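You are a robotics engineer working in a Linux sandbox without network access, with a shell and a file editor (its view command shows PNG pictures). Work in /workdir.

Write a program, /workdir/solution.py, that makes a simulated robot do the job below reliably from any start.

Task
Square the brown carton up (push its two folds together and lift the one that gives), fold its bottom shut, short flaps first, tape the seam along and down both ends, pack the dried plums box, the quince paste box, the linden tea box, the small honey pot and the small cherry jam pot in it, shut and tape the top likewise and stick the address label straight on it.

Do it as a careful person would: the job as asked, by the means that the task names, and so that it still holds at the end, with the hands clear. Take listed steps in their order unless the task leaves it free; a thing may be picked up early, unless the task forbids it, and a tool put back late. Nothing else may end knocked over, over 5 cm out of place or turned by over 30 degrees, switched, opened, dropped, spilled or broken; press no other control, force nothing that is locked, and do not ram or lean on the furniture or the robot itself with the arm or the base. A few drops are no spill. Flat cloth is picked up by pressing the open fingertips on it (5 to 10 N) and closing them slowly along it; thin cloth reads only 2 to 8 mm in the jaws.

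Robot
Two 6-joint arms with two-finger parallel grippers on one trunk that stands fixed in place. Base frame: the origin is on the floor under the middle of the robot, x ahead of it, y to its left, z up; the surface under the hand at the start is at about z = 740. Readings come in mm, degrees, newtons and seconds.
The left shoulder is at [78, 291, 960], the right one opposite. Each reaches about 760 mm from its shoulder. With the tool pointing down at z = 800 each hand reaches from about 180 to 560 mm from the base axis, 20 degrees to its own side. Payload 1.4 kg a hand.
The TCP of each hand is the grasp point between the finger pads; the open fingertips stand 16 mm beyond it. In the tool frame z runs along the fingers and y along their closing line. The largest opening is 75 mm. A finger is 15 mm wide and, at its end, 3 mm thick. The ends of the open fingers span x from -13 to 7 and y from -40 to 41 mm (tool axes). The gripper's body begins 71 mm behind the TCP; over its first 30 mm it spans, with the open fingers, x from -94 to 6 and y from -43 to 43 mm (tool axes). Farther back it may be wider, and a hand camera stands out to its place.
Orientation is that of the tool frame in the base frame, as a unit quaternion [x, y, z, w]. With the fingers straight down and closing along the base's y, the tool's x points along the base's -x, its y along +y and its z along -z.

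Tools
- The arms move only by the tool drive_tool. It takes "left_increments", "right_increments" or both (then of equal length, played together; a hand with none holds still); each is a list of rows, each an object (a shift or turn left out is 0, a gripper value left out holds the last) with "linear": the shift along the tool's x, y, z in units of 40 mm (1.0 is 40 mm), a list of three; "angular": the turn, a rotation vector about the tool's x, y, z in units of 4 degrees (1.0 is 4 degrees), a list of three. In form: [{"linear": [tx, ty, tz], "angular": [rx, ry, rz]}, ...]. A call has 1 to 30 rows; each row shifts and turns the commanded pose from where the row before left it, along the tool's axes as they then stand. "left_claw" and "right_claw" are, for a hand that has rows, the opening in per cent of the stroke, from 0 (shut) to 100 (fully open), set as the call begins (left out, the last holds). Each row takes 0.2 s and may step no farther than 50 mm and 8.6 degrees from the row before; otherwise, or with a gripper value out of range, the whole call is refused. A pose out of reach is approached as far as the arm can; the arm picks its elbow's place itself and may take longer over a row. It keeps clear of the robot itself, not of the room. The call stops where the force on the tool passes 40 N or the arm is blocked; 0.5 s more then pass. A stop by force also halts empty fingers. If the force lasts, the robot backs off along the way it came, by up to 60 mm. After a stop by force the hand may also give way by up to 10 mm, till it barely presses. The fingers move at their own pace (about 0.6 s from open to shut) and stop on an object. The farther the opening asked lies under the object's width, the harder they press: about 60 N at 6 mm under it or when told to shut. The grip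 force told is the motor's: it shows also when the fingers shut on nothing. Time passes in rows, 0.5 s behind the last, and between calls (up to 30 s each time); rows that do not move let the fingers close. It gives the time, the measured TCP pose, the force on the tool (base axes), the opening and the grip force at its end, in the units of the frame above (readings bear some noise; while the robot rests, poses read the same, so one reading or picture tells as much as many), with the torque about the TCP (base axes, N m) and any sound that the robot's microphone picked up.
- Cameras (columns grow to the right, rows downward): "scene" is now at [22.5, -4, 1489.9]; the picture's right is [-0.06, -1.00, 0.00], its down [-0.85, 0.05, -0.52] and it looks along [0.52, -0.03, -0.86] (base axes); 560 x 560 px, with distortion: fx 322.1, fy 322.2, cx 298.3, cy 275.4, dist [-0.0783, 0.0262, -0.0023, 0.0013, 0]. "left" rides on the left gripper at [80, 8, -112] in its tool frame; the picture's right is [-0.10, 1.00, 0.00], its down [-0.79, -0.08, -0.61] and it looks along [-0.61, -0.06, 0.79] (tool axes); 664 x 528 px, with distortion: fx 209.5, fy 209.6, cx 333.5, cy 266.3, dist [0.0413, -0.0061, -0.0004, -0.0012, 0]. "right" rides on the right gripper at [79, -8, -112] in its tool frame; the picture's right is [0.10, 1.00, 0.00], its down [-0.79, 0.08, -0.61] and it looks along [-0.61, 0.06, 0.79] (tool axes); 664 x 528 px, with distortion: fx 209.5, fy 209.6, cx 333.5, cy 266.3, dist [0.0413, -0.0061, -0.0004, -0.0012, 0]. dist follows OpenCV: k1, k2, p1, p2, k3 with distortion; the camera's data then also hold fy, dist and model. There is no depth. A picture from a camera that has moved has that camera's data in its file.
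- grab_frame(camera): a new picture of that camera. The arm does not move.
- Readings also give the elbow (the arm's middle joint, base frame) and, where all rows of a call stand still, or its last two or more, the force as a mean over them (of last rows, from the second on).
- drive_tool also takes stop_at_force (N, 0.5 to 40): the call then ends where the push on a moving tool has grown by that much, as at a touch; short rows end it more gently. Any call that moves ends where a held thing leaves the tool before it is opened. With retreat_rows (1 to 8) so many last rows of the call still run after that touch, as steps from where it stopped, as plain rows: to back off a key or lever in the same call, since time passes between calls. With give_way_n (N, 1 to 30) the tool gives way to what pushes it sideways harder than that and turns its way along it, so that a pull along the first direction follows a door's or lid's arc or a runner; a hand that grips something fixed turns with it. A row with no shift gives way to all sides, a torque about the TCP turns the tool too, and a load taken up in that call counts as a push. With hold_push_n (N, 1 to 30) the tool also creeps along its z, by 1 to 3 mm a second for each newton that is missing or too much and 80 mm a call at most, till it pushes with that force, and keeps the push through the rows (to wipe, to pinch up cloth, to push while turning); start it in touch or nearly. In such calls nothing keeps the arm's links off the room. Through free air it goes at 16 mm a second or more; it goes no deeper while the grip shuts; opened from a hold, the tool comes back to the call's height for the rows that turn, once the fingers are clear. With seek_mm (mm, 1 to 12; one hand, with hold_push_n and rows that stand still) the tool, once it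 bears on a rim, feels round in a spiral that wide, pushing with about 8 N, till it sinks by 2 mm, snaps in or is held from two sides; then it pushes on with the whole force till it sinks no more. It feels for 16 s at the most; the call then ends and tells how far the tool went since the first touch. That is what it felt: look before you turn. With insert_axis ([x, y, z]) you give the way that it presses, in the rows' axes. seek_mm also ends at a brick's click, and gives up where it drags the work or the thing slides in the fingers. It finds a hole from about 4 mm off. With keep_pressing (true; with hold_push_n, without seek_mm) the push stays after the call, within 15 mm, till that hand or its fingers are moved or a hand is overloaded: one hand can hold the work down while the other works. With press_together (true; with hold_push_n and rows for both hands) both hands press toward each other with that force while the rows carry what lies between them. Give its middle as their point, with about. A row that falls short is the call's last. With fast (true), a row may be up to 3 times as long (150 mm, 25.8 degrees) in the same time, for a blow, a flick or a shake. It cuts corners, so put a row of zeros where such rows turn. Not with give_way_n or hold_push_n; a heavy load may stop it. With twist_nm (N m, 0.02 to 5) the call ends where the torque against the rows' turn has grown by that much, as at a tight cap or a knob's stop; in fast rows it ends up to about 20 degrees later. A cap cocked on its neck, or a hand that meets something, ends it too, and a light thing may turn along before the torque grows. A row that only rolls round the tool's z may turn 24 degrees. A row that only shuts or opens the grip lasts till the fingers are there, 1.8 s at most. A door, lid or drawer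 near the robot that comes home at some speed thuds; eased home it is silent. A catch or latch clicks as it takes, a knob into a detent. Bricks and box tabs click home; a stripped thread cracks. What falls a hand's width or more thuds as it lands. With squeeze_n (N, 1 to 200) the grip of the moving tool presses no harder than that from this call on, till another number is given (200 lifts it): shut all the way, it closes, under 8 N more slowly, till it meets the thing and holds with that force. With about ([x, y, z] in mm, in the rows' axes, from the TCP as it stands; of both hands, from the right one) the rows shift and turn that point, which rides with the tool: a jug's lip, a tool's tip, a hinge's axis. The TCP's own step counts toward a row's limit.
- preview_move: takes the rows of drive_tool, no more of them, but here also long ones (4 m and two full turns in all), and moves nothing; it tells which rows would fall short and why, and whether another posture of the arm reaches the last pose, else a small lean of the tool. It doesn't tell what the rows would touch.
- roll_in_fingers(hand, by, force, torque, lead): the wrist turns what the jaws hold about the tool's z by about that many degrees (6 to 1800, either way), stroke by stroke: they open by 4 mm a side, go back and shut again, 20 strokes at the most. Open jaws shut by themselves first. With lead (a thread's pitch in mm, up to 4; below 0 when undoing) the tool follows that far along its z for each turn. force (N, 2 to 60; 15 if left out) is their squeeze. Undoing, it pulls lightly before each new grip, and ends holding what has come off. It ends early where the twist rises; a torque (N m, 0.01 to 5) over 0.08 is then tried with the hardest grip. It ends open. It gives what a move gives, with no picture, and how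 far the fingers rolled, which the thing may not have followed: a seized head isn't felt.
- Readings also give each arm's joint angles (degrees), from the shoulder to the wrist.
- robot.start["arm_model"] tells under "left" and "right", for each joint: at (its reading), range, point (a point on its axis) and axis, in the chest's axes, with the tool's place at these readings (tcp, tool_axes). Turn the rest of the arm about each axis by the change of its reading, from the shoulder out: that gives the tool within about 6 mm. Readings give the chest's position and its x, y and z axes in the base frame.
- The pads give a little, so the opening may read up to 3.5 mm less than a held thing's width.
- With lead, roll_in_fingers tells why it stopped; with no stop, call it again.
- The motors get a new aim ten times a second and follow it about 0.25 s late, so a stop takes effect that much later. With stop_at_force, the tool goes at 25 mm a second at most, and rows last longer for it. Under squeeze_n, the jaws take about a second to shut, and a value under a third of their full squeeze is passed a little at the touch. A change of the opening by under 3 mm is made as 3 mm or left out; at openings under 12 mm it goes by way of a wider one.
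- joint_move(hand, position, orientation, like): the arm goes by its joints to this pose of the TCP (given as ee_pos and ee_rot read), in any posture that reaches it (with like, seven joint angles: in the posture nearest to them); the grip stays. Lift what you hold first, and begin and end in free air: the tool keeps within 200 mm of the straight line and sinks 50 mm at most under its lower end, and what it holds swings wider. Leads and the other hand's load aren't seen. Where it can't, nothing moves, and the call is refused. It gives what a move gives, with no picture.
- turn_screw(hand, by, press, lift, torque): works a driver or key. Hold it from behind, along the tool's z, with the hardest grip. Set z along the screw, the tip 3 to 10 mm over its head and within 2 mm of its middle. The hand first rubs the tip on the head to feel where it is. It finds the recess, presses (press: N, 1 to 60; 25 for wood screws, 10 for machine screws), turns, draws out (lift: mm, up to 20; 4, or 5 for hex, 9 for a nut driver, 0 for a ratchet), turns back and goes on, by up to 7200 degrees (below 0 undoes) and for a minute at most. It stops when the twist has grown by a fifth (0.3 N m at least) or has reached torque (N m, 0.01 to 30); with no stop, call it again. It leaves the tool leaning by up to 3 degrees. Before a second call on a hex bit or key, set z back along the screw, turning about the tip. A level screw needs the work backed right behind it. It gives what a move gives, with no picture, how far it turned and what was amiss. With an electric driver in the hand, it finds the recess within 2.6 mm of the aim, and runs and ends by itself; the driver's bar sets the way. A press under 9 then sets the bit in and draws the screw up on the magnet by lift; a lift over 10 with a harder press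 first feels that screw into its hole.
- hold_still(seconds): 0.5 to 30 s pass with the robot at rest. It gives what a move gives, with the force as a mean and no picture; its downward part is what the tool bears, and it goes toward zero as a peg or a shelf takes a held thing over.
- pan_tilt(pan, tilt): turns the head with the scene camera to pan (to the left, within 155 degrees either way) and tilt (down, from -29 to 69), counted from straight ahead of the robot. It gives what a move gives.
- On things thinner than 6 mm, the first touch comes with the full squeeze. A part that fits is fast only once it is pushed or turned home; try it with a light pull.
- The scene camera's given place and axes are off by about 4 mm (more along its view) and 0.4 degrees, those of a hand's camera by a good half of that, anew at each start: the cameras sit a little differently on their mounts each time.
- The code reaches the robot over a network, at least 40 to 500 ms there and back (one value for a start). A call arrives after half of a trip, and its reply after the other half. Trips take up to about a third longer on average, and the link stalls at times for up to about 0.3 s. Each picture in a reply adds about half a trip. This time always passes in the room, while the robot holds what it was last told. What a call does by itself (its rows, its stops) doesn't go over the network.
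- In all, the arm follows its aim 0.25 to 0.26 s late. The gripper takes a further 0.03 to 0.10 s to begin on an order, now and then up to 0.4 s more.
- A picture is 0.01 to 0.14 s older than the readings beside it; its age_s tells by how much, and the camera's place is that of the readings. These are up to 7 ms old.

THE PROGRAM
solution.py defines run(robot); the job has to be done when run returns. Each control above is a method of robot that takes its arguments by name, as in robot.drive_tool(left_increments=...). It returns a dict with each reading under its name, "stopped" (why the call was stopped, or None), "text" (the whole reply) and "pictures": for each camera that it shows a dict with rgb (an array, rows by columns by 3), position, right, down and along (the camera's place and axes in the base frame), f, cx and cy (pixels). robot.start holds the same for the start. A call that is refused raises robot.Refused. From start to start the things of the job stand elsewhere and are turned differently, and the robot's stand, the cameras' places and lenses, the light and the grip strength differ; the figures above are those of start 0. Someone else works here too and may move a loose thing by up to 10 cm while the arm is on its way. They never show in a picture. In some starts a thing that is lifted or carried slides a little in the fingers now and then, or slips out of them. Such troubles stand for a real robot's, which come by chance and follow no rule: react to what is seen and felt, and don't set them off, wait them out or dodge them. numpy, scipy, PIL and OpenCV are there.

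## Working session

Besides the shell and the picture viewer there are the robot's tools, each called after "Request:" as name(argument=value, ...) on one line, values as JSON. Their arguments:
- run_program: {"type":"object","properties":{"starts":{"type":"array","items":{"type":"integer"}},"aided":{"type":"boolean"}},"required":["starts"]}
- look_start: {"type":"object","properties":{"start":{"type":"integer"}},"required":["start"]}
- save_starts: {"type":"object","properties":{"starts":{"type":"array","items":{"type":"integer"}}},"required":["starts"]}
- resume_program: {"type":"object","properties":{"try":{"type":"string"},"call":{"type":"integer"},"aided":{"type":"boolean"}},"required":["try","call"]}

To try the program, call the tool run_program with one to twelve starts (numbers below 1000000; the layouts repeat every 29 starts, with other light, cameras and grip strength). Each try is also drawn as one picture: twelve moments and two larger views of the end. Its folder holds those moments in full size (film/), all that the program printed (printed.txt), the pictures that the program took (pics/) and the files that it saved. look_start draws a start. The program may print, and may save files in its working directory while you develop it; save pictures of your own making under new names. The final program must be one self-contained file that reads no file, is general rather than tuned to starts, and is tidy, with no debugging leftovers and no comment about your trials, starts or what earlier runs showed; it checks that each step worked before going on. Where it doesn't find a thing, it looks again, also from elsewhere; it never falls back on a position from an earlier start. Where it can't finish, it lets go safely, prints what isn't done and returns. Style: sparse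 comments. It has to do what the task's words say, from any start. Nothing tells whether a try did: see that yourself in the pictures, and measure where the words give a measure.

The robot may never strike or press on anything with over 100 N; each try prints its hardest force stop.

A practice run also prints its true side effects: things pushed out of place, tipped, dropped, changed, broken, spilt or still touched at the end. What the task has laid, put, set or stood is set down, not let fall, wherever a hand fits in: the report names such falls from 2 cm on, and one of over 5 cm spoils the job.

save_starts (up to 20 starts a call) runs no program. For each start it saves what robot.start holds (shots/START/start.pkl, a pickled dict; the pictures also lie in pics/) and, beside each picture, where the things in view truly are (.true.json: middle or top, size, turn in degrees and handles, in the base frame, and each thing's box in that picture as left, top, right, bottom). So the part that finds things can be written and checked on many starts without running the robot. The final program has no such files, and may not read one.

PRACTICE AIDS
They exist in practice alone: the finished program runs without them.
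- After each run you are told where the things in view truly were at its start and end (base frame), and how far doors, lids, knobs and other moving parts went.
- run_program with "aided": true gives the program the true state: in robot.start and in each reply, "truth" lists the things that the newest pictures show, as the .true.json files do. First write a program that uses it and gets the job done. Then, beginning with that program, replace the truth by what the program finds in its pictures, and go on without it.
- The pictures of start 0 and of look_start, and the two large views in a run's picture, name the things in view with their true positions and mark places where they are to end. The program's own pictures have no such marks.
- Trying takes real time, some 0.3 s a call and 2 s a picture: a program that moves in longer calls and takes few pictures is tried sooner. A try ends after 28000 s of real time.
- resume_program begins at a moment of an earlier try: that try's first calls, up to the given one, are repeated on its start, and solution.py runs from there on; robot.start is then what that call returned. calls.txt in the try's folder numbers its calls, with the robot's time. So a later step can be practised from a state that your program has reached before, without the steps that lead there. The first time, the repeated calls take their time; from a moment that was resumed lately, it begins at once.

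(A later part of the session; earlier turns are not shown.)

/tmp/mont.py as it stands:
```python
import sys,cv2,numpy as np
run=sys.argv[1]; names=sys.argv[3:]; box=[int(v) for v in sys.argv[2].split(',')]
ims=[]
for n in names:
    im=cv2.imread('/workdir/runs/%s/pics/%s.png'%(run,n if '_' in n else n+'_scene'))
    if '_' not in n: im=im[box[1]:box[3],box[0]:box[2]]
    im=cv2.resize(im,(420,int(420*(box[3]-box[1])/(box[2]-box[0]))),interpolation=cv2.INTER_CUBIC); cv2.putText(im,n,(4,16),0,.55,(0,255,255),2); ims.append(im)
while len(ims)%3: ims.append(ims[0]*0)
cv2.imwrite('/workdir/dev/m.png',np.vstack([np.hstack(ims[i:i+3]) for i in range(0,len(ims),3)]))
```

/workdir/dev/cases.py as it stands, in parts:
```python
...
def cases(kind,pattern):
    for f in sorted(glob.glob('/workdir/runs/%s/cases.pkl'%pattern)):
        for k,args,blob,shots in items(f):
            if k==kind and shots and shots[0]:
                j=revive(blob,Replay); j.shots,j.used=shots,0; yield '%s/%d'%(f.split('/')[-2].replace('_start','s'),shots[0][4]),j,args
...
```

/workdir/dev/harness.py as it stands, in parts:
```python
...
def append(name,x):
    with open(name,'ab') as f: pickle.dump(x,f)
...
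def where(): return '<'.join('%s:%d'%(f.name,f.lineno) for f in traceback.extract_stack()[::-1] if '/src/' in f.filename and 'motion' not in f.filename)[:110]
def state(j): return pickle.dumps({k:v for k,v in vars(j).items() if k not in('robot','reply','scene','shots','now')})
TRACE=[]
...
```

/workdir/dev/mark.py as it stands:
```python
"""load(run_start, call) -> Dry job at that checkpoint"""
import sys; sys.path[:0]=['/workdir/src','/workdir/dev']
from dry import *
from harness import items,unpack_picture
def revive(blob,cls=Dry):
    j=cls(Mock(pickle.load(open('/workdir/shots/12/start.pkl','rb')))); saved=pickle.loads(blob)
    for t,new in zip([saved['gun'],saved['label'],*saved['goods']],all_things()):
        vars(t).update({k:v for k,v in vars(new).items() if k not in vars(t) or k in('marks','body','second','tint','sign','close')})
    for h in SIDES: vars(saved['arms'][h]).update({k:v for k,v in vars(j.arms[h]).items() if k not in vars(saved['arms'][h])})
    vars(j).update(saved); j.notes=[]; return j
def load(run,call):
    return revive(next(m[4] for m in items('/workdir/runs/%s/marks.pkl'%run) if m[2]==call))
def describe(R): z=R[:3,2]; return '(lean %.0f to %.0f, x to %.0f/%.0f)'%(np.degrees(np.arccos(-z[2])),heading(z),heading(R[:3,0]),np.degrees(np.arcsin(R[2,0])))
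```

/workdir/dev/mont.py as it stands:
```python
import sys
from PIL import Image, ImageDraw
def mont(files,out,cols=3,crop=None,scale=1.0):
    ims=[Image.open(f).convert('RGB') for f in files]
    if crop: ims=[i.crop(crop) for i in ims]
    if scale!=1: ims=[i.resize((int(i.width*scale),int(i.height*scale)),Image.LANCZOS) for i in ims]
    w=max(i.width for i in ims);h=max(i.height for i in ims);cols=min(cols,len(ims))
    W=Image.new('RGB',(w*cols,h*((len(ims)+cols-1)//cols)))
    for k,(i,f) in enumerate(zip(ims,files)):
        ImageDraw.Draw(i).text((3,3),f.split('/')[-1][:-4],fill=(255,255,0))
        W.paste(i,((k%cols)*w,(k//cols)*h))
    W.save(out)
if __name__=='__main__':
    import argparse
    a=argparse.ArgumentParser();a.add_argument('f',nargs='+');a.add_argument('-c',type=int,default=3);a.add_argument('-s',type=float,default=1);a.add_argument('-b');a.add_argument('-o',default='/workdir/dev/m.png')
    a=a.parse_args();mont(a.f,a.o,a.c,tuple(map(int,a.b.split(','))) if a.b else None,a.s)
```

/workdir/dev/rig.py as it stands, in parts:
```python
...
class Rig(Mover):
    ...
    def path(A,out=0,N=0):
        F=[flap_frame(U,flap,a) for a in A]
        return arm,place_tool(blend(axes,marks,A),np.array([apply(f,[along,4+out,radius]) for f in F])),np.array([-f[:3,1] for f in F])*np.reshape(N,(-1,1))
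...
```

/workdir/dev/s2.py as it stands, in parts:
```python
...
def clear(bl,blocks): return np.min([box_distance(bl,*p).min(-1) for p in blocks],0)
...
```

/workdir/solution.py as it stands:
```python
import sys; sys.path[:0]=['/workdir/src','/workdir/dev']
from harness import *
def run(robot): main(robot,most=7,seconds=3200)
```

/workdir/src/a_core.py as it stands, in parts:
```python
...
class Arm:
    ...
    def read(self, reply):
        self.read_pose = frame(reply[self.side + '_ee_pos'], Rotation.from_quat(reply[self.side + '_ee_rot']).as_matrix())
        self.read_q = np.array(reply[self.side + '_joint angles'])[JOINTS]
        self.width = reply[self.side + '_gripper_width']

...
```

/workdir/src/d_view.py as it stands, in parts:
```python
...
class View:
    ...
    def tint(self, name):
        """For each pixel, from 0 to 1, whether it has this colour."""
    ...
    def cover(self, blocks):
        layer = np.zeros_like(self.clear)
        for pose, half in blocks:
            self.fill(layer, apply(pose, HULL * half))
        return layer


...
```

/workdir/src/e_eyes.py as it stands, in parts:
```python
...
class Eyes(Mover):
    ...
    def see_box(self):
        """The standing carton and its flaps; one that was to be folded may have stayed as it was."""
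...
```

```bash
cd /workdir; grep -n "MARK 16" runs/109_start320/log.txt | head -1; sed -n '/MARK 16/,$p' runs/109_start320/log.txt | cut -c1-170 | grep -v resume | head -42; ls runs/109_start320/pics | grep scene.png | tr '\n' ' '; cat dev/cases.py
```

```text
74:  335   531 MARK 16 fold a long flap of the bottom
  335   531 MARK 16 fold a long flap of the bottom
  336   531   box [390.6 -68.5  98.9] [78, 72, 0, 0] expected [390.6 -68.5  98.9] [78, 72, 0, 0]
  336   531    truth  [389.0, -66.0] 98 
  336   531   carry [390.6 -68.5  98.9] [ 485. -115.   92.]
  350   553   grip left 2.8
  355   563       l release:83<carry:258<ready:278<fold_long:240<att [556.  31. 966.] err [ -0.  -3. -17.   1.   1.  -0.] lag 13
  356   564       l park:117<locate:248<see_box:274<ready:279<fold_l [556.  42. 967.] err [  0.  -3. -17.   1.   2.   0.] lag 22
  359   570   box [ 490.3 -114.5   93.2] [78, 72, 0, 0] expected [ 485. -115.   92.] [78, 72, 0, 0]
  359   570    truth  [488.0, -112.0] 92 
  359   570   ready room 10
  372   588   grip left 2.6
  394   630 MARK 16 fold a long flap of the bottom
  397   636   box [ 494.8 -113.4   94.4] [86, 86, 37, 0] expected [ 490.3 -114.5   93.2] [86, 86, 37, 0]
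  397   636    truth  [494.0, -111.0] 93 
  398   638 MARK 17 fold the other long flap of the bottom
  399   638   box [ 494.9 -113.4   94.4] [86, 86, 37, 0] expected [ 494.8 -113.4   94.4] [86, 86, 37, 0]
  399   638    truth  [494.0, -111.0] 93 
  399   638   ready room 13
  411   657   grip left 2.8
   TEXT 413 stopped in row 14 (left hand): the arm was blocked; the commanded pose is now the measured one
  418   672 MARK 17 fold the other long flap of the bottom
  423   681   box [ 500.8 -120.9   95.7] [86, 86, 24, 0] expected [ 494.9 -113.4   94.4] [86, 86, 37, 37]
  423   681    truth  [498.0, -120.0] 95 
  423   681   ready room 13
  434   699 TROUBLE Trouble('the fingers have missed the flap') pinch:234<fold_long:242<attempt:255
  437   699    truth snap [ 498.5 -121.7   94.4] z 866.3 skew -2 [86.7, 87.6, 28.0, 41.1]
  444   711 MARK 17 fold the other long flap of the bottom
  445   711   box [ 501.  -121.    95.8] [86, 86, 24, 0] expected [ 500.8 -120.9   95.7] [86, 86, 24, 0]
  445   711    truth  
  445   711   ready room 13
  457   730 TROUBLE Trouble('the fingers have missed the flap') pinch:234<fold_long:242<attempt:255
  460   730    truth snap [ 498.5 -121.7   94.4] z 866.3 skew -2 [86.7, 87.6, 28.0, 41.1]
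  467   742 MARK 17 fold the other long flap of the bottom
  468   742   box [ 501.  -121.1   95.8] [86, 86, 24, 0] expected [ 501.  -121.    95.8] [86, 86, 24, 0]
  468   742    truth  
  468   742   ready room 13
  478   760 TROUBLE Trouble('the fingers have missed the flap') pinch:234<fold_long:242<attempt:255
  481   760    truth snap [ 498.5 -121.7   94.4] z 866.2 skew -2 [86.7, 87.6, 28.0, 41.1]
  487   772 MARK 17 fold the other long flap of the bottom
  488   772   box [ 501.  -121.    95.8] [86, 86, 24, 0] expected [ 501.  -121.1   95.8] [86, 86, 24, 0]
  488   772    truth  
  488   772   ready room 13
000_scene.png 011_scene.png 105_scene.png 110_scene.png 113_scene.png 115_scene.png 117_scene.png 119_scene.png 121_scene.png 158_scene.png 160_scene.png 162_scene.png 164_scene.png 166_scene.png 189_scene.png 220_scene.png 222_scene.png 224_scene.png 257_scene.png 259_scene.png 285_scene.png 319_scene.png 321_scene.png 349_scene.png 351_scene.png 373_scene.png 375_scene.png 399_scene.png 439_scene.png 441_scene.png 466_scene.png 480_scene.png 488_scene.png 503_scene.png 511_scene.png 524_scene.png 531_scene.png 543_scene.png 551_scene.png 567_scene.png 575_scene.png 591_scene.png 598_scene.png 611_scene.png 619_scene.png 635_scene.png """replay perception cases: python3 dev/cases.py KIND RUNGLOB [-o] ; overlays -> dev/m.png"""
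import sys; sys.path[:0]=['/workdir/src','/workdir/dev']
from mark import *
from ds import over,sheet
class Out(Exception): pass
class Replay(Job):
    def park(s,*a): pass
    def wait(s,t): pass
    def travel(s,*a,**k): pass
    def take(s,r): return r
    def look(s,c='scene'):
        own=[x for x in s.shots if x[0]==c]
        if s.used>=len(own): raise Out
        c,p,R,s.now,n=own[s.used]; s.used+=1
        for h,a in s.arms.items(): a.read_q,a.read_pose,a.width=R[h]
        s.robot.grab_frame=lambda camera:{'pictures':{camera:unpack_picture(p)}}; s.scene=(None,None)
        s.view=super().look(c); return s.view
def cases(kind,pattern):
    for f in sorted(glob.glob('/workdir/runs/%s/cases.pkl'%pattern)):
        for k,args,blob,shots in items(f):
            if k==kind and shots and shots[0]:
                j=revive(blob,Replay); j.shots,j.used=shots,0; yield '%s/%d'%(f.split('/')[-2].replace('_start','s'),shots[0][4]),j,args
def tag(im,text): cv2.putText(im,text,(2,12),0,.42,(255,255,255),1,cv2.LINE_AA); return im
if __name__=='__main__':
    ims=[]
    for name,j,args in cases('box',sys.argv[1]):
        want=[round(j.angles[f]) for f in FLAPS]; t=time.time()
        try: j.see_box()
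        except (Out,Trouble): print(name,'NOT FOUND'); continue
        got=[round(j.angles[f]) for f in FLAPS]; w=j.now.get('brown carton'); e=''
        if w: p=apply(inverse(j.box),w['centre']); e=np.array([p[0],abs(p[1])-HALF[1],wrap(w['yaw']-spot(j.box)[2],180)]).round(1)
        print(name,spot(j.box),want,'->',got,'err',e,'%.1fs'%(time.time()-t))
        ims.append(tag(over(j.view,panels(j.box,j.angles),crop=240),name))
    sheet(ims[-24:],6)
```

```bash
cd /workdir; python3 /tmp/mont.py 109_start320 290,170,440,300 439 466 480
```

```text
(no output)
```

View /workdir/dev/m.png

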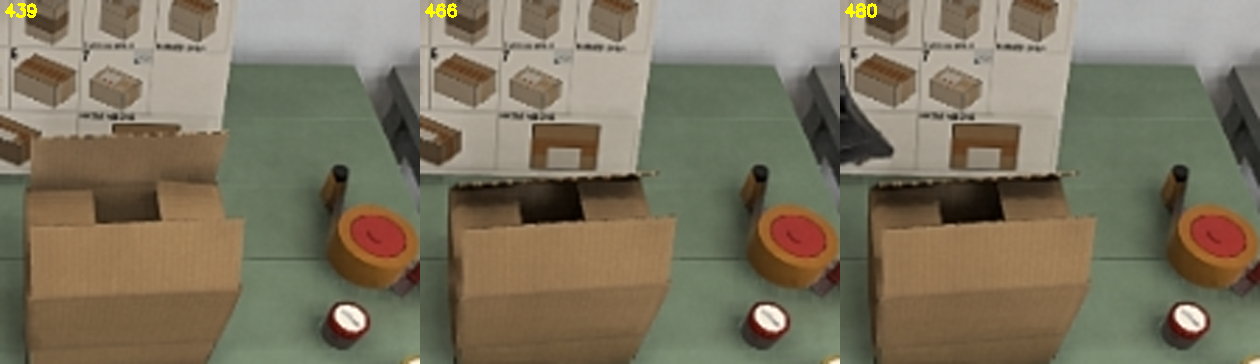

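```bash
cd /workdir; cat > /tmp/c1.py <<'E'
import sys; sys.path[:0]=['/workdir/src','/workdir/dev']
from cases import *
import e_eyes,d_view
old=d_view.misses
REC=[]
def spy(view,blocks,tint,*a):
    o=old(view,blocks,tint)
    if len(blocks)>=8:
        cov=view.cover(blocks[4:8]); cov=cv2.erode(cov,np.ones((3,3)))
        extra=((1-view.tint(tint))*cov*view.clear).sum()
        bright=((1-view.tint(tint))*cov*view.clear*(view.colour[...,2]>-1)).sum()
        ang=[round(np.degrees(np.arccos(np.clip(p[2,2],-1,1)))) for p,_ in blocks[4:8]]
        REC.append((ang,round(o,1),round(extra),round(bright)))
    return o
e_eyes.misses=spy
for pat in sys.argv[1:]:
  for name,j,args in cases('box',pat):
    if j.sealed: continue
    n=np.prod([1+(abs(j.seen[f]-j.angles[f])>11) for f in FLAPS])
    if n<2: continue
    REC.clear(); want=[round(j.angles[f]) for f in FLAPS]
    try: j.see_box()
    except (Out,Trouble): print(name,'NOT FOUND'); continue
    print(name,want,'|',' '.join('%s %s/%s/%s'%(','.join(map(str,a)),o,e,b) for a,o,e,b in REC),flush=True)
E
export OMP_NUM_THREADS=1 OPENBLAS_NUM_THREADS=1; (timeout 500 python3 /tmp/c1.py '109_start312' '109_start320' '109_start29*' > /tmp/o1.txt &  timeout 500 python3 /tmp/c1.py '109_start33*' '109_start318' > /tmp/o2.txt; wait); cut -c1-260 /tmp/o1.txt; cut -c1-200 /tmp/o2.txt
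```

```text
Traceback (most recent call last):
Traceback (most recent call last):
  File "/tmp/c1.py", line 17, in <module>
    for name,j,args in cases('box',pat):
                       ~~~~~^^^^^^^^^^^
  File "/workdir/dev/cases.py", line 22, in cases
    j=revive(blob,Replay); j.shots,j.used=shots,0; yield '%s/%d'%(f.split('/')[-2].replace('_start','s'),shots[0][4]),j,args
  File "/workdir/dev/mark.py", line 6, in revive
    j=cls(Mock(pickle.load(open('/workdir/shots/12/start.pkl','rb')))); saved=pickle.loads(blob)
                                                                              ~~~~~~~~~~~~^^^^^^
AttributeError: Can't get attribute 'Refused' on <module '__main__' from '/tmp/c1.py'>
  File "/tmp/c1.py", line 17, in <module>
    for name,j,args in cases('box',pat):
                       ~~~~~^^^^^^^^^^^
  File "/workdir/dev/cases.py", line 22, in cases
    j=revive(blob,Replay); j.shots,j.used=shots,0; yield '%s/%d'%(f.split('/')[-2].replace('_start','s'),shots[0][4]),j,args
  File "/workdir/dev/mark.py", line 6, in revive
    j=cls(Mock(pickle.load(open('/workdir/shots/12/start.pkl','rb')))); saved=pickle.loads(blob)
                                                                              ~~~~~~~~~~~~^^^^^^
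AttributeError: Can't get attribute 'Refused' on <module '__main__' from '/tmp/c1.py'>
```

```bash
cd /workdir; cat dev/mark.py | head -20; python3 - <<'E'
import re
p='/workdir/dev/mark.py'; s=open(p).read()
if '__main__.Refused' not in s:
    s=s.replace('def revive','import __main__\n__main__.Refused=type("Refused",(Exception,),{"__module__":"__main__"})\ndef revive',1); open(p,'w').write(s)
p='/workdir/dev/harness.py'; s=open(p).read()
s=s.replace("('robot','reply','scene','shots','now')","('robot','reply','scene','shots','now','mishaps')"); open(p,'w').write(s)
E
export OMP_NUM_THREADS=1 OPENBLAS_NUM_THREADS=1; (timeout 500 python3 /tmp/c1.py '109_start312' '109_start320' '109_start29*' > /tmp/o1.txt &  timeout 500 python3 /tmp/c1.py '109_start33*' '109_start318' > /tmp/o2.txt; wait); cut -c1-260 /tmp/o1.txt; cut -c1-200 /tmp/o2.txt
```

```text
"""load(run_start, call) -> Dry job at that checkpoint"""
import sys; sys.path[:0]=['/workdir/src','/workdir/dev']
from dry import *
from harness import items,unpack_picture
def revive(blob,cls=Dry):
    j=cls(Mock(pickle.load(open('/workdir/shots/12/start.pkl','rb')))); saved=pickle.loads(blob)
    for t,new in zip([saved['gun'],saved['label'],*saved['goods']],all_things()):
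        vars(t).update({k:v for k,v in vars(new).items() if k not in vars(t) or k in('marks','body','second','tint','sign','close')})
    for h in SIDES: vars(saved['arms'][h]).update({k:v for k,v in vars(j.arms[h]).items() if k not in vars(saved['arms'][h])})
    vars(j).update(saved); j.notes=[]; return j
def load(run,call):
    return revive(next(m[4] for m in items('/workdir/runs/%s/marks.pkl'%run) if m[2]==call))
def describe(R): z=R[:3,2]; return '(lean %.0f to %.0f, x to %.0f/%.0f)'%(np.degrees(np.arccos(-z[2])),heading(z),heading(R[:3,0]),np.degrees(np.arcsin(R[2,0])))
109s312/336 [78, 78, 0, 0] | 79,74,4,1 33.1/41/41 79,23,4,1 61.9/45/45 11,74,4,1 77.6/45/45 11,23,4,1 106.4/51/51
109s312/373 [86, 86, 37, 0] | 87,85,35,0 30.5/51/51 87,85,1,0 95.2/78/78
109s312/416 [86, 86, 37, 37] | 88,87,30,39 42.1/22/22 88,87,30,39 42.0/21/21
109s312/431 [86, 86, 48, 48] | 88,87,45,46 21.6/21/21 87,87,45,46 21.6/23/23
109s312/542 [90, 90, 90, 90] | 90,91,87,93 56.8/622/622 90,90,86,48 126.6/530/530 90,88,86,39 134.3/501/501 90,91,46,92 75.1/738/738 90,90,47,48 149.6/631/631 90,90,46,39 157.4/617/617 90,91,41,91 90.9/738/738 90,90,45,48 150.0/627/627 90,90,39,39 161.1/607/60
109s312/759 [78, 78, 0, 0] | 81,78,1,2 76.3/43/42 79,4,1,2 85.5/17/17 10,78,1,2 29.6/43/42 11,4,1,2 36.4/17/17
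109s312/782 [78, 78, 0, 0] | 86,77,1,2 65.0/54/52 10,78,0,2 27.3/64/62
109s312/804 [78, 78, 0, 0] | 88,68,0,2 100.5/59/58 89,67,0,2 100.2/55/54 10,66,0,2 71.5/48/48 9,66,0,2 71.7/50/50
109s312/846 [78, 78, 0, 0] | 76,78,1,0 42.9/194/168 78,49,1,0 363.5/1622/1606 77,54,1,0 28.1/110/109 11,77,1,0 44.8/131/106 11,49,1,0 393.3/1024/1008 12,54,1,0 29.3/50/50
109s312/869 [78, 78, 0, 0] | 78,78,1,0 44.9/230/196 78,55,1,0 28.8/130/130
109s312/889 [78, 78, 0, 0] | 78,77,1,0 55.0/248/201 78,55,1,0 40.1/159/158
109s312/962 [78, 55, 37, 0] | 78,53,39,0 65.0/454/436 78,53,2,0 22.1/127/123
109s312/1032 [86, 86, 37, 0] | 86,85,30,6 191.7/617/615 88,86,30,0 59.7/203/201 86,86,2,3 88.4/185/185
109s312/1085 [86, 86, 23, 37] | 89,88,25,2 60.8/391/358 89,88,25,2 60.9/391/358 88,88,39,2 64.0/453/420 88,88,39,2 63.9/453/420
109s312/1115 [86, 86, 23, 37] | 85,87,1,2 41.2/243/208 85,87,4,2 42.8/271/235 86,88,38,1 74.0/500/453 86,88,37,1 73.8/501/454
109s312/1162 [86, 86, 1, 37] | 88,74,0,2 46.6/233/194 88,74,0,2 46.5/233/194
109s312/1202 [86, 74, 1, 37] | 88,59,0,1 44.2/194/186 88,59,0,1 44.2/194/186
109s312/1247 [86, 59, 1, 37] | 90,64,1,37 189.9/179/157 90,64,1,37 190.0/179/157 89,62,1,0 55.1/207/187
109s312/1281 [86, 86, 1, 37] | 83,88,1,2 70.9/251/198 84,88,1,2 70.9/255/203
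109s312/1354 [86, 77, 1, 37] | 85,59,1,2 25.6/177/177 85,59,1,2 25.7/178/178
109s312/1395 [86, 86, 1, 37] | 89,85,1,3 42.8/159/140 89,90,1,2 41.7/172/150
109s320/334 [78, 78, 0, 0] | 77,72,3,0 21.4/50/50 78,22,3,0 50.1/54/54 12,72,3,0 64.2/53/53 11,22,3,0 93.2/58/58
109s320/397 [86, 86, 37, 0] | 86,83,35,0 31.4/41/41 87,83,3,0 76.5/65/65
109s320/423 [86, 86, 37, 37] | 86,88,24,44 73.7/19/18 86,88,24,0 62.8/725/724
109s290/391 [78, 78, 0, 0] | 78,75,4,0 30.6/64/64 79,23,4,1 59.7/65/65 14,75,4,0 73.1/68/68 14,23,4,0 102.4/72/72
109s290/425 [86, 86, 37, 0] | 87,84,31,1 33.4/83/83 88,85,1,1 95.3/100/100
109s290/469 [86, 86, 31, 37] | 88,88,29,40 39.0/46/46 89,89,29,1 81.7/465/465
109s290/484 [86, 86, 48, 48] | 89,88,42,46 21.2/58/58 89,88,41,46 21.3/58/58
109s290/599 [90, 90, 90, 90] | 90,91,87,94 53.9/681/681 90,91,89,47 119.0/568/568 90,91,87,38 120.6/546/546 86,90,19,95 98.1/677/677 90,90,39,47 148.8/681/681 90,90,42,38 144.3/672/672 87,90,18,92 91.7/672/672 86,90,19,47 147.4/589/589 86,90,19,38 146.2/567/56
109s290/841 [78, 78, 0, 0] | 75,78,0,0 17.4/31/31 74,6,0,0 36.2/35/35 1,79,0,0 71.9/518/512 1,3,0,0 90.7/522/516
109s290/896 [86, 86, 37, 0] | 87,88,34,1 33.9/54/54 87,88,32,1 34.1/56/56
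109s290/946 [86, 86, 33, 37] | 88,87,33,40 27.8/32/32 88,86,33,39 27.8/28/28
109s290/962 [86, 86, 48, 48] | 88,87,42,46 23.6/29/29 88,87,41,46 24.1/33/33
109s290/1044 [90, 90, 90, 90] | 90,91,99,91 43.2/209/162 89,87,99,44 43.7/15/15 89,87,99,44 43.9/16/16 90,87,34,91 28.4/221/174 89,87,35,44 26.1/31/31 88,87,35,44 26.0/31/31 90,87,34,91 28.5/221/174 88,87,35,44 25.7/31/31 88,87,35,43 26.1/29/29
109s330/335 [78, 78, 0, 0] | 77,74,2,2 39.2/42/42 76,14,2,2 70.2/279/279 14,74,2,2 68.8/45/45 15,14,2,2 99.4/290/290
109s330/371 [86, 86, 37, 0] | 87,86,34,1 29.6/63/63 87,86,1,1 94.1/117/117
109s330/416 [86, 86, 37, 37] | 88,87,33,39 25.6/33/33 88,87,33,0 76.8/898/898
109s330/432 [86, 86, 48, 48] | 88,87,42,46 13.2/35/35 88,87,42,46 13.3/35/35
109s330/553 [90, 90, 90, 90] | 90,91,85,89 51.1/1111/1111 90,91,85,47 102.6/936/936 90,91,85,38 101.3/902/902 90,91,44,89 86.2/1327/1327 90,90,44,47 125.3/1127/1127 90,90,47,38 122.2/1104/1104 90,91,3
109s330/876 [78, 78, 0, 0] | 74,68,0,0 18.9/161/152 75,14,0,0 36.6/133/133 12,69,0,0 36.2/169/160 9,14,0,0 60.6/157/157
109s330/938 [86, 86, 37, 0] | 88,87,33,1 24.3/38/38 88,87,5,1 66.4/86/86
109s330/964 [86, 86, 37, 37] | 86,86,33,40 75.1/67/67 86,86,33,1 99.8/1573/1573
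109s330/1000 [86, 86, 48, 48] | 86,87,42,45 15.2/27/27 86,87,42,45 15.0/27/27 86,87,42,45 15.2/27/27 87,87,42,45 15.1/27/27
109s330/1115 [90, 90, 90, 90] | 90,91,90,90 38.6/925/925 90,90,90,47 90.4/746/746 90,91,90,39 87.8/716/716 90,91,39,90 85.8/1010/1010 90,90,39,47 137.5/865/865 90,91,40,39 134.0/839/839 90,90,21,90 83
109s331/360 [78, 78, 0, 0] | 77,71,2,3 41.7/70/70 76,12,2,3 77.3/382/382 16,71,2,3 74.5/69/69 16,19,2,3 90.2/141/141
109s331/405 [86, 86, 37, 0] | 87,85,33,1 31.2/85/85 88,85,1,2 100.3/138/138
109s331/452 [86, 86, 33, 37] | 88,88,32,39 35.8/49/49 88,88,32,1 82.3/807/807
109s331/469 [86, 86, 48, 48] | 89,88,42,45 17.2/52/52 89,88,41,45 17.2/52/52
109s331/584 [90, 90, 90, 90] | 90,91,86,94 52.7/889/889 90,91,86,47 104.9/742/742 90,91,86,39 104.3/709/709 90,90,40,92 94.1/1132/1132 90,90,40,47 134.9/948/948 90,94,41,38 135.6/925/925 90,90,40,92 9
109s331/854 [78, 78, 0, 0] | 67,78,0,0 16.6/51/51 67,9,0,0 36.9/51/51 24,78,0,0 37.2/51/51 24,9,0,0 57.8/51/51
109s331/911 [86, 86, 37, 0] | 86,87,33,0 30.2/36/36 87,87,32,0 30.3/42/42
109s331/937 [86, 86, 37, 37] | 87,88,33,39 85.4/64/64 87,88,32,0 112.6/1609/1609
109s331/975 [86, 86, 48, 48] | 88,87,42,46 16.9/38/38 88,87,42,46 16.9/37/37
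109s331/1116 [90, 90, 90, 90] | 90,91,90,90 39.4/733/733 90,90,90,50 95.2/630/630 90,90,90,39 97.6/615/615 90,91,38,90 85.4/825/825 90,90,38,50 141.9/762/762 90,90,38,40 143.7/741/741 90,90,21,90 83.3
109s339/275 [78, 78, 0, 0] | 78,73,3,2 16.1/47/47 78,1,3,2 93.4/829/829 3,73,3,2 73.9/84/84 2,1,3,2 151.4/851/851
109s339/341 [86, 86, 37, 0] | 87,82,35,1 39.1/32/32 87,82,3,1 81.7/81/81
109s339/368 [86, 86, 37, 37] | 87,89,27,40 50.1/15/14 88,89,27,1 96.7/1144/1142
109s339/402 [86, 86, 48, 48] | 88,87,43,45 22.8/18/18 88,87,43,45 22.8/18/18 88,87,43,45 22.9/18/18 88,87,43,45 22.9/19/19
109s339/528 [90, 90, 90, 90] | 90,91,85,90 62.3/863/863 90,90,84,46 130.7/749/749 90,90,84,39 134.7/722/722 90,91,44,90 92.3/1024/1024 90,90,45,46 154.9/882/882 90,90,44,39 158.4/856/856 90,91,19,90 9
109s339/781 [78, 78, 0, 0] | 65,77,1,0 12.4/41/41 65,8,1,0 39.1/32/32 23,77,1,0 35.0/35/35 23,9,1,0 61.7/28/28
109s339/843 [86, 86, 37, 0] | 86,86,34,1 33.4/36/36 86,85,32,1 33.4/38/38
109s339/869 [86, 86, 37, 37] | 86,86,33,38 42.2/55/55 87,86,33,1 108.6/1411/1411
109s339/909 [86, 86, 48, 48] | 88,87,43,45 19.5/13/13 88,87,43,45 19.6/15/15 88,87,43,45 19.5/15/15 88,87,43,45 19.6/12/12
109s339/1021 [90, 90, 90, 90] | 90,91,90,90 42.1/799/799 90,90,90,46 101.5/687/687 90,90,90,39 103.7/670/670 90,91,48,90 70.5/920/920 90,90,45,46 142.1/804/804 90,90,48,39 144.9/785/785 90,91,21,90 85
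109s318/328 [78, 78, 0, 0] | 76,72,4,0 24.6/63/63 75,12,4,0 74.6/416/416 12,73,4,0 78.2/75/75 12,10,4,0 128.5/480/480
109s318/387 [86, 86, 37, 0] | 85,81,30,2 38.1/66/66 85,82,0,2 77.6/106/106
109s318/412 [86, 86, 30, 37] | 87,90,24,40 45.4/30/29 87,90,24,2 121.9/1607/1606
109s318/449 [86, 90, 48, 48] | 88,88,43,46 27.4/38/38 88,87,43,46 27.4/39/39
109s318/558 [90, 90, 90, 90] | 90,92,85,91 62.1/1040/1040 90,90,86,47 133.7/911/911 90,91,86,39 138.3/876/876 90,91,40,91 100.5/1147/1147 90,90,45,48 156.1/1063/1063 90,90,42,39 163.9/1015/1015 86,91,
109s318/798 [78, 78, 0, 0] | 71,78,0,0 15.3/40/40 71,7,0,0 37.4/31/31 24,78,0,0 38.3/54/54 24,7,0,0 59.7/33/33
109s318/861 [86, 86, 37, 0] | 88,87,35,1 30.6/52/52 88,87,31,1 35.3/57/57
109s318/885 [86, 86, 37, 37] | 85,87,30,40 91.4/62/62 85,87,30,1 127.2/1555/1555
109s318/923 [86, 86, 48, 48] | 87,87,41,46 19.3/25/25 87,87,41,46 19.6/26/26
109s318/1035 [90, 90, 90, 90] | 90,91,90,90 42.6/964/964 90,89,90,62 75.3/828/828 90,90,90,39 104.7/805/805 90,91,40,90 88.2/1040/1040 90,90,38,62 121.4/928/928 90,91,21,39 147.5/800/800 90,91,39,90 8
```

```bash
cd /workdir; cat src/f_plan.py; grep -h -A1 -E "MARK (15|25) " runs/109_*/log.txt runs/105_*/log.txt | grep "box .*\[78, 78, 0, 0\]$" | python3 -c "
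import sys,re,numpy as np
o=[]
for l in sys.stdin:
    v=[[float(x) for x in g.replace(',',' ').split()] for g in re.findall(r'\[([^\]]*)\]',l)]
    y=np.radians(v[2][2]); o.append('%.0f(%d,%d)'%((np.subtract(v[0],v[2])[:2]@[np.cos(y),np.sin(y)]),v[1][0],v[1][1]))
print(' '.join(o))"
```

```text
from e_eyes import *


# ---------------------------------------------------------------- planning

ROOMY, GOOD = 22, 11      # room, roughly in mm to spare
EASY, UNEASE = np.array([0, 30, 90, 20, 90, 0]), np.array([0, .005, .005, .01, .015, .005])
CELL, ORIGIN = 4, np.array([0, -900])
CHART = grid(np.arange(0, 1100, CELL), np.arange(-900, 900, CELL), TABLE, 0)


def around(wish, reach=(150, 180, 30)):
    """Places (x, y, yaw) about a wished one, and their costs."""
    offsets = ways(*[np.arange(-r, r + 1, step) for r, step in zip(reach, (15, 15, 6))]).T
    return wish + offsets, np.linalg.norm(offsets * [1, 1, 2.5], axis=1)


def screen(point, normal, thick=16):
    """An upright partition that keeps two hands apart."""
    return block(frame(point + Z * 200, turn(Z, heading(normal))), [thick, 420, 600])


def blend(axes, marks, values):
    return Slerp(marks, Rotation.from_matrix(axes))(np.clip(values, marks[0], marks[-1])).as_matrix()


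class Planner(Eyes):
    setbacks = 0      # in the present step; they make the choices vary

    def clearance(self, arm, q, near, ignore, excuse):
        """The hand works close to the near blocks, and may touch them with what lies within excuse of its tip. Near balls are the other arm."""
        balls = arm.balls(q)
        away = np.linalg.norm((hand_balls(arm.width)[:, :3] - TIP)[:, ::2], axis=1)
        spare = np.r_[np.full(LINK_BALLS, 4), np.interp(away, [0, 80], [16, 6]), np.full(len(arm.load), 24)]
        excused = spare + np.pad(99 * (away < excuse), (LINK_BALLS, len(arm.load)))
        room = [self.self_room(arm, q) * 3 + 6, self.distance(balls, (*ignore, 'table')), (box_distance(balls, *self.blocks['table'][0]) + spare).min(-1)]
        if arm.press or arm.weight > 2:
            lead = arm.give(q, Z * (arm.weight - arm.press), arm.middle)
            sent = q + lead * MOST_LEAD / np.abs(lead).max(-1, keepdims=True, initial=MOST_LEAD) * 1.15
            room += [self.self_room(arm, sent) * 3 + 12] + [ball_distance(arm.balls(sent), b) - 20 for b in near if not isinstance(b, tuple)]
        room += [(box_distance(balls, *b) + excused).min(-1) if isinstance(b, tuple) else ball_distance(balls, b) - 25 for b in near]
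        return np.min(room, 0)

    def pick(self, arm, stages, cost=0., ignore=('carton',), excuse=10, width=0, jump=100, **state):
        """The room of the best way through some stages, and its index. A stage is (a tool pose for each way, what is near)."""
        q, reach = arm.joints(np.reshape(np.broadcast_arrays(*[poses for poses, _ in stages]), (len(stages), -1, 4, 4)))
        room = np.minimum(reach.min(0) * 1.5, ROOMY) - 99 * (np.abs(np.diff(q, axis=0)).max((0, 2), initial=0) > jump)
        cost = cost + np.abs(q - EASY).mean(0) @ UNEASE + self.dice.uniform(0, 2 * self.setbacks, len(room))

        def loss(ways):
            return (ROOMY - room[ways]) ** 2 / 20 + cost[ways]

        order = np.argsort(loss(slice(None)))
        best, least = order[0], np.inf
        with arm.as_if(**state):
            for some in np.split(order[room[order] > -2][:700], range(8, 700, 50)):
                for row, (_, near), arm.width in zip(q, stages, np.broadcast_to(width, len(stages))):
                    some = some[loss(some) < least]
                    if len(some):
                        room[some] = np.minimum(room[some], self.clearance(arm, row[some], near, ignore, excuse))
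                if len(some) and loss(some).min() < least:
                    best, least = some[loss(some).argmin()], loss(some).min()
        return room[best], best

    def stroke(self, arm, keys):
        """Room and tool axes for the closed tip at each key (a place, what is near), turning as little as it can."""
        layers, total = [], 0
        for place, near in keys:
            q, reach = arm.joints(tip_at(place, ATTITUDES))
            some = np.flatnonzero((reach > 1) & (ATTITUDES[:, 2, 2] < -.45))
            if not len(some):
                return -99, None
            with arm.as_if(width=0):
                room = np.minimum(np.minimum(reach[some] * 1.5, ROOMY), self.clearance(arm, q[some], near, ('carton',), 10))
            kept = np.argsort(2 * np.abs(q[some] - EASY) @ UNEASE - room)[:400]
            some, room, before = some[kept], room[kept], None
            if layers:
                change = np.linalg.norm((q[some, None] - layers[-1][1]) * [1, 1, 1, 1, 1, .6], axis=-1)
                steps = total + (change / 15) ** 2
                before, total = steps.argmin(1), steps.min(1)
            total = total + (ROOMY - room) ** 2 / 10
            layers.append((some, q[some], before, room))
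        index, axes, least = total.argmin(), [], ROOMY
        for some, _, before, room in layers[::-1]:
            axes.insert(0, ATTITUDES[some[index]])
            least, index = min(least, room[index]), None if before is None else before[index]
        return least, np.array(axes)

    def balls_at(self, arm, poses, **state):
        """The room that the arm takes at the poses, and where it is commanded to so as to bear its load there."""
        with arm.as_if(**state):
            q, arm.load = arm.joints(poses)[0], arm.load - [0, 0, 0, 10]      # the robot's own margin does not apply to a load
            balls = arm.balls(q)
            if not arm.weight:
                return balls
            arm.load = NO_LOAD
            return np.hstack([balls, arm.balls(q + arm.give(q, Z * arm.weight * 1.2, arm.middle))])

    def gauge(self, body, ignore, overhang, reserved=()):
        """A function that tells how far a body, stood at places (x, y, yaw), keeps from other things and from the table's edge."""
        blocks = [b for name, blocks in self.blocks.items() if name not in (*ignore, 'table') for b in blocks] + list(reserved)
        pose, half = self.table
        chart = overhang - box_distance(CHART, pose, half + Z * 999)
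        for pose, half in blocks:
            chart = np.minimum(chart, box_distance(CHART + [0, 0, max(0, pose[2, 3] - half[2] - TABLE), 0], pose, half))
        points = np.vstack([apply(pose, ways(*[np.linspace(-h, h, int(h / 14) + 2) for h in half[:2]], [0]).T) for pose, half in body])

        def leeway(places):
            x, y, yaw = np.reshape(places, (-1, 3)).T
            spots = np.c_[x, y][:, None] + points[:, :2] @ turn(Z, -yaw)[:, :2, :2]
            cells = np.clip(np.rint((spots - ORIGIN) / CELL).astype(int), 0, np.array(chart.shape) - 1)
            return chart[cells[..., 0], cells[..., 1]].min(1)

        return leeway

    def site(self, leeway, places, cost, judge, tries=50):
        """The cheapest free place where the judge finds good room, or else the roomiest: its room and its pose."""
        free = leeway(places)
        places = places[free > 4][np.argsort((cost + 3 * np.clip(30 - free, 0, None))[free > 4])]
        best, promise = (-99, None), np.full(len(places), -999.)
        tried, covered = np.zeros((2, len(places)), bool)
        for count in range(min(tries * 4, len(places))):
            if best[0] >= max(GOOD - count * 2 / tries, 6):
                break
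            climbing = covered.all() or count > tries / 2 and count % 2
            i = np.where(tried, -np.inf, promise).argmax() if climbing else covered.argmin()
            room, distance = judge(stand(*places[i])), np.linalg.norm((places - places[i]) * [1, 1, 2.5], axis=1)
            if room > best[0] + .3:
                best = room, stand(*places[i])
            tried[i], promise = True, np.maximum(promise, room - distance / 3)
            covered |= distance < np.clip((GOOD - room) * 2.5, 20, 70)
        return best

    def way(self, leeway, start, end):
        """Places along a free way from one pose to another, in short steps."""
        start, end = spot(start), spot(end)
        end[2] = start[2] + wrap(end[2] - start[2])
        vias = start + (end - start) * self.dice.uniform(size=(600, 3)) + self.dice.normal(size=(600, 3)) * [50, 50, 8]
        vias[0] = (start + end) / 2
        lengths = np.linalg.norm(np.array([vias - start, vias - end]) * [1, 1, 2.5], axis=-1)
        least, best = np.minimum(leeway([start, end]) - 1, 10), (-np.inf, None)
        for i in np.argsort(lengths.sum(0)):
            steps = (lengths[:, i] // 7 + 2).astype(int)
            places = np.vstack([np.linspace(start, vias[i], steps[0]), np.linspace(vias[i], end, steps[1])[1:]])
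            spare = (leeway(places) - np.minimum(10, np.minimum(least[0] + np.arange(len(places)), least[1] + np.arange(len(places))[::-1]))).min()
            best = max(best, (spare, places), key=lambda b: b[0])
            if spare >= 0:
                break
        if best[0] < -14:
            raise Trouble('no free way for the carton')
        return best[1]
-2(78,78) -0(78,78) -4(78,74) -48(10,78) -48(10,78) -46(9,66) -61(78,54) -46(78,55) -56(78,55) -4(78,72) 0(71,78) -2(78,72) -4(78,73) 1(78,69) -0(78,74) 1(74,68) -1(78,71) 0(67,78) -1(78,73) 1(65,78) 1(78,78) 1(68,70) 2(78,78) 0(70,78) -1(74,78) 1(78,78) 0(70,78) -0(78,78) 0(69,78) 1(78,78) 0(69,78) -1(78,78) 0(66,78) 1(78,78) -1(71,78) 0(78,73) 1(78,78) -0(78,78) 0(74,78) -1(78,73) 1(78,78) 0(78,72) -1(71,78) -3(78,71) 2(78,72)
```

```bash
cd /workdir; sed -n '/MARK 13/,$p' runs/109_start345/log.txt | cut -c1-190 | head -40; grep -h -A3 "MARK 13" runs/109_*/log.txt runs/105_*/log.txt | grep -E "tube .*expected|truth base" | awk '{ if ($3=="tube") {t=$0} else print t, $0 }' | grep -v "\] 2 exp" | cut -c1-170; grep -h "squaring room" runs/109_*/log.txt runs/105_*/log.txt | awk '{printf "%.1f/%s ", $6,$7}'
```

```text
  201   291 MARK 13 square the carton up
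  202   291   tube [479.3  82.4 -28.2] 2 expected [478.9  82.7 -28. ]
  221   326       l drag:179<lay_out:87<square_up:96<attempt:255 [439.  91. 764.] err [-11.  10.   0.   3.   2.   1.] lag 30
  223   330   drag [443.9  16.3 -28.2] [450. -70.  -0.]
  229   343   tube [438.2  21.4   2.8] 2 expected [450.   5.  -0.]
  248   376   drag [441.9 -53.5   2.8] [450. -70.   0.]
  253   387   tube [445.3  16.3  -0. ] 2 expected [450.   5.   0.]
  269   417   drag [445.2 -58.7  -0. ] [450. -70.   0.]
  274   428   tube [445.5  15.9  -0. ] 2 expected [450.   5.   0.]
  274   428   squaring room, tilt 2.6496476846294073 0
  300   497 MARK 13 square the carton up
  305   507   tube [446.   30.4  -0.9] 80 expected [445.5  15.9  -0. ]
  305   507 TROUBLE NoRoom('there is no room to square the carton up') enough:54<lay_out:89<square_up:96<attempt:255
  308   507    truth snap 
  310   512 MARK 13 square the carton up
  311   512   tube [446.   30.5  -1. ] 79 expected [446.   30.4  -0.9]
  311   512 TROUBLE NoRoom('there is no room to square the carton up') enough:54<lay_out:89<square_up:96<attempt:255
  314   512    truth snap 
  316   517 MARK 13 square the carton up
  317   517   tube [446.1  30.8  -0.9] 79 expected [446.   30.5  -1. ]
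  317   517 TROUBLE NoRoom('there is no room to square the carton up') enough:54<lay_out:89<square_up:96<attempt:255
  320   517    truth snap 
  322   522 MARK 13 square the carton up
  323   522   tube [446.   30.8  -0.9] 79 expected [446.1  30.8  -0.9]
  323   522 TROUBLE NoRoom('there is no room to square the carton up') enough:54<lay_out:89<square_up:96<attempt:255
  326   522    truth snap 
  328   526 MARK 13 square the carton up
  329   526   tube [446.1  31.1  -0.9] 79 expected [446.   30.8  -0.9]
  329   526 TROUBLE NoRoom('there is no room to square the carton up') enough:54<lay_out:89<square_up:96<attempt:255
  332   526    truth snap 
  334   531 MARK 13 square the carton up
  335   531   tube [446.   30.1  -0.9] 79 expected [446.1  31.1  -0.9]
  335   531 TROUBLE NoRoom('there is no room to square the carton up') enough:54<lay_out:89<square_up:96<attempt:255
  338   531    truth snap 
  340   536 MARK 13 square the carton up
  341   536   tube [446.   30.   -0.9] 80 expected [446.   30.1  -0.9]
  341   536 TROUBLE NoRoom('there is no room to square the carton up') enough:54<lay_out:89<square_up:96<attempt:255
  344   536    truth snap 
  346   541 MARK 13 square the carton up
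  347   541   tube [446.   29.7  -0.9] 79 expected [446.   30.   -0.9]
  284   482   tube [514.5  31.7 -16.1] 23 expected [ 455.7 -104.9  -16.8]   284   482    truth base [513.0, 27.0, 742.0] -16.0 []
  343   625   tube [ 453.7 -112.9  -13.5] 95 expected [ 456.8 -110.9  -13.3]   343   625    truth base [457.0, -104.0, 742.0] -13.0 []
  281   425   tube [414.4  51.   10.5] 87 expected [408.9  40.6   9.3]   281   425    truth base [416.0, 49.0, 742.0] 10.0 []
  295   438   tube [479.7 -90.9 -10.2] 91 expected [480.5 -93.2  -9.3]   295   438    truth base [479.0, -88.0, 742.0] -10.0 []
  287   476   tube [444.2 -72.9   9.5] 95 expected [443.7 -67.7  10. ]   287   476    truth base [444.0, -65.0, 742.0] 10.0 []
  314   473   tube [432.  -92.2  10.2] 94 expected [431.  -90.   10.6]   314   473    truth base [432.0, -91.0, 742.0] 11.0 []
  339   565   tube [424.3  12.7 -12.7] 89 expected [424.2   6.  -12.3]   339   565    truth base [425.0, 6.0, 742.0] -12.0 []
  261   420   tube [423.  -61.6  11.4] 95 expected [418.7 -55.7  11.8]   261   420    truth base [420.0, -50.0, 742.0] 12.0 []
  369   514   tube [463.1  14.1  -3. ] 91 expected [461.2  11.6  -1.1]   369   514    truth base [464.0, 14.0, 742.0] -2.0 []
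  338   500   tube [436.    8.6   1.1] 42 expected [418.8 -69.4  12.1]   338   500    truth base [438.0, 7.0, 742.0] 2.0 []
  393   627   tube [443.5 -55.3  11.3] 96 expected [447.7 -54.7  12.9]   393   627    truth base [443.0, -46.0, 742.0] 12.0 []
  301   480   tube [431.5 -89.8  11.6] 94 expected [434.2 -93.7  12.3]   301   480    truth base [431.0, -89.0, 742.0] 12.0 []
  298   472   tube [413.2 -48.9  11.4] 96 expected [410.1 -45.8  11. ]   298   472    truth base [413.0, -39.0, 742.0] 11.0 []
  393   687   tube [454.4 -69.8 -16.1] 94 expected [457.6 -66.1 -13.5]   393   687    truth base [457.0, -66.0, 742.0] -15.0 []
  262   469   tube [466.2  23.4  -1.6] 92 expected [465.8  20.8  -0.9]   262   469    truth base [467.0, 25.0, 742.0] -2.0 []
  335   585   tube [442.1  16.6 -11.2] 91 expected [441.3  11.9 -12.1]   335   585    truth base [444.0, 15.0, 742.0] -11.0 []
3.9/-12 8.3/0 12.8/-12 12.6/-12 12.6/-12 12.6/-12 9.9/-24 12.6/0 12.5/-12 12.7/0 2.6/0 11.5/0 12.4/0 12.6/0 11.9/0 12.6/-12 11.5/0 10.2/0 5.0/0 12.6/-12 12.5/0 10.1/-24 12.0/-12 8.6/0 12.7/-12 3.9/0 12.7/-12 
```

```bash
cd /workdir; ls runs/109_start345/pics | grep scene.png | tr '\n' ' '; sed -n '1,/MARK 13/p' runs/109_start345/log.txt | grep -v "MARK" | cut -c1-130 | tail -28; python3 /tmp/mont.py 109_start345 130,150,480,370 $(ls runs/109_start345/pics | grep scene.png | sed 's/_scene.png//' | awk '$1>225 && $1<345' | head -6)
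```

```text
000_scene.png 011_scene.png 108_scene.png 111_scene.png 114_scene.png 116_scene.png 118_scene.png 120_scene.png 152_scene.png 154_scene.png 188_scene.png 190_scene.png 192_scene.png 194_scene.png 196_scene.png 198_scene.png 200_scene.png 230_scene.png 232_scene.png 261_scene.png 287_scene.png 309_scene.png 343_scene.png 346_scene.png 349_scene.png 352_scene.png 355_scene.png 358_scene.png 361_scene.png 364_scene.png 367_scene.png 370_scene.png 373_scene.png 376_scene.png 379_scene.png 382_scene.png 385_scene.png 388_scene.png    91   130   see cherry jam pot [ 458.3 -462.1   -0.2] err [0.3 1.9 0. ]
   91   130 offsets [-0.1  0.6  0.2  1.1 -0.6  3.1] [-0.4  0.4 -0.3  2.5 -1.8 -1.6]
   94   135   see dried plums box [328.2 309.6 140.9] err [ 1.2 -0.4  0.9]
   96   136   see quince paste box [369.  570.  108.7] err [ 2.  -0.  -0.3]
   98   138   see linden tea box [442.5 299.9 149.8] err [ 1.5 -0.1 -1.2]
  100   140   see cherry jam pot [ 458.3 -462.    -0. ] err [0.3 2.  0. ]
  106   148   confirm cherry jam pot moved [ 1.9 -4.6 -0.1] err [ 2.2 -2.6  0. ]
  113   159   grip right 51.0
  115   162   put cherry jam pot [ 470. -395.  -60.]
  128   184   see cherry jam pot [ 468.7 -386.9   -0.1] err [-0.3  2.1  0. ]
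  130   185   see honey pot [ 633.   -49.3 -179.5] err [-0.   0.7  0. ]
  137   196   confirm honey pot moved [4.  2.7 0.1] err [4.  3.5 0. ]
  143   207   grip right 50.7
  144   209       r take_up:110<set_aside:66<attempt:255 [629. -50. 779.] err [ -4.  -2. -13.  -1.   1.  -0.] lag 29
  145   210       r take_up:111<set_aside:66<attempt:255 [628. -51. 803.] err [ -5.  -2. -20.  -1.   2.  -0.] lag 35
  145   210   put honey pot [ 560. -410.  120.]
  160   235   see honey pot [ 555.8 -405.7    0.1] err [-0.2  2.3  0. ]
  162   237   see dried plums box [328.2 309.6 140.5] err [ 1.2 -0.4  0.5]
  164   238   see quince paste box [368.9 570.  108.7] err [ 1.9 -0.  -0.3]
  166   240   see linden tea box [442.8 300.1 150. ] err [ 1.8  0.1 -1. ]
  168   242   see cherry jam pot [ 468.6 -386.8   -0.1] err [-0.4  2.2  0. ]
  170   243   see honey pot [ 555.8 -405.7 -179.9] err [-0.2  2.3  0. ]
  172   245   see tape gun [ 434.3 -251.2  -15.4] err None
  178   254   confirm tape gun moved [-3.  -1.9 -0.1] err [-1.5 -2.7  0.4]
  183   261   grip right 21.8
  185   265   put tape gun [ 290. -535.   20.]
  192   278   grip right 22.0
  200   289   see tape gun [ 299.4 -529.4   20.2] err [2.3 2.  0.2]
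```

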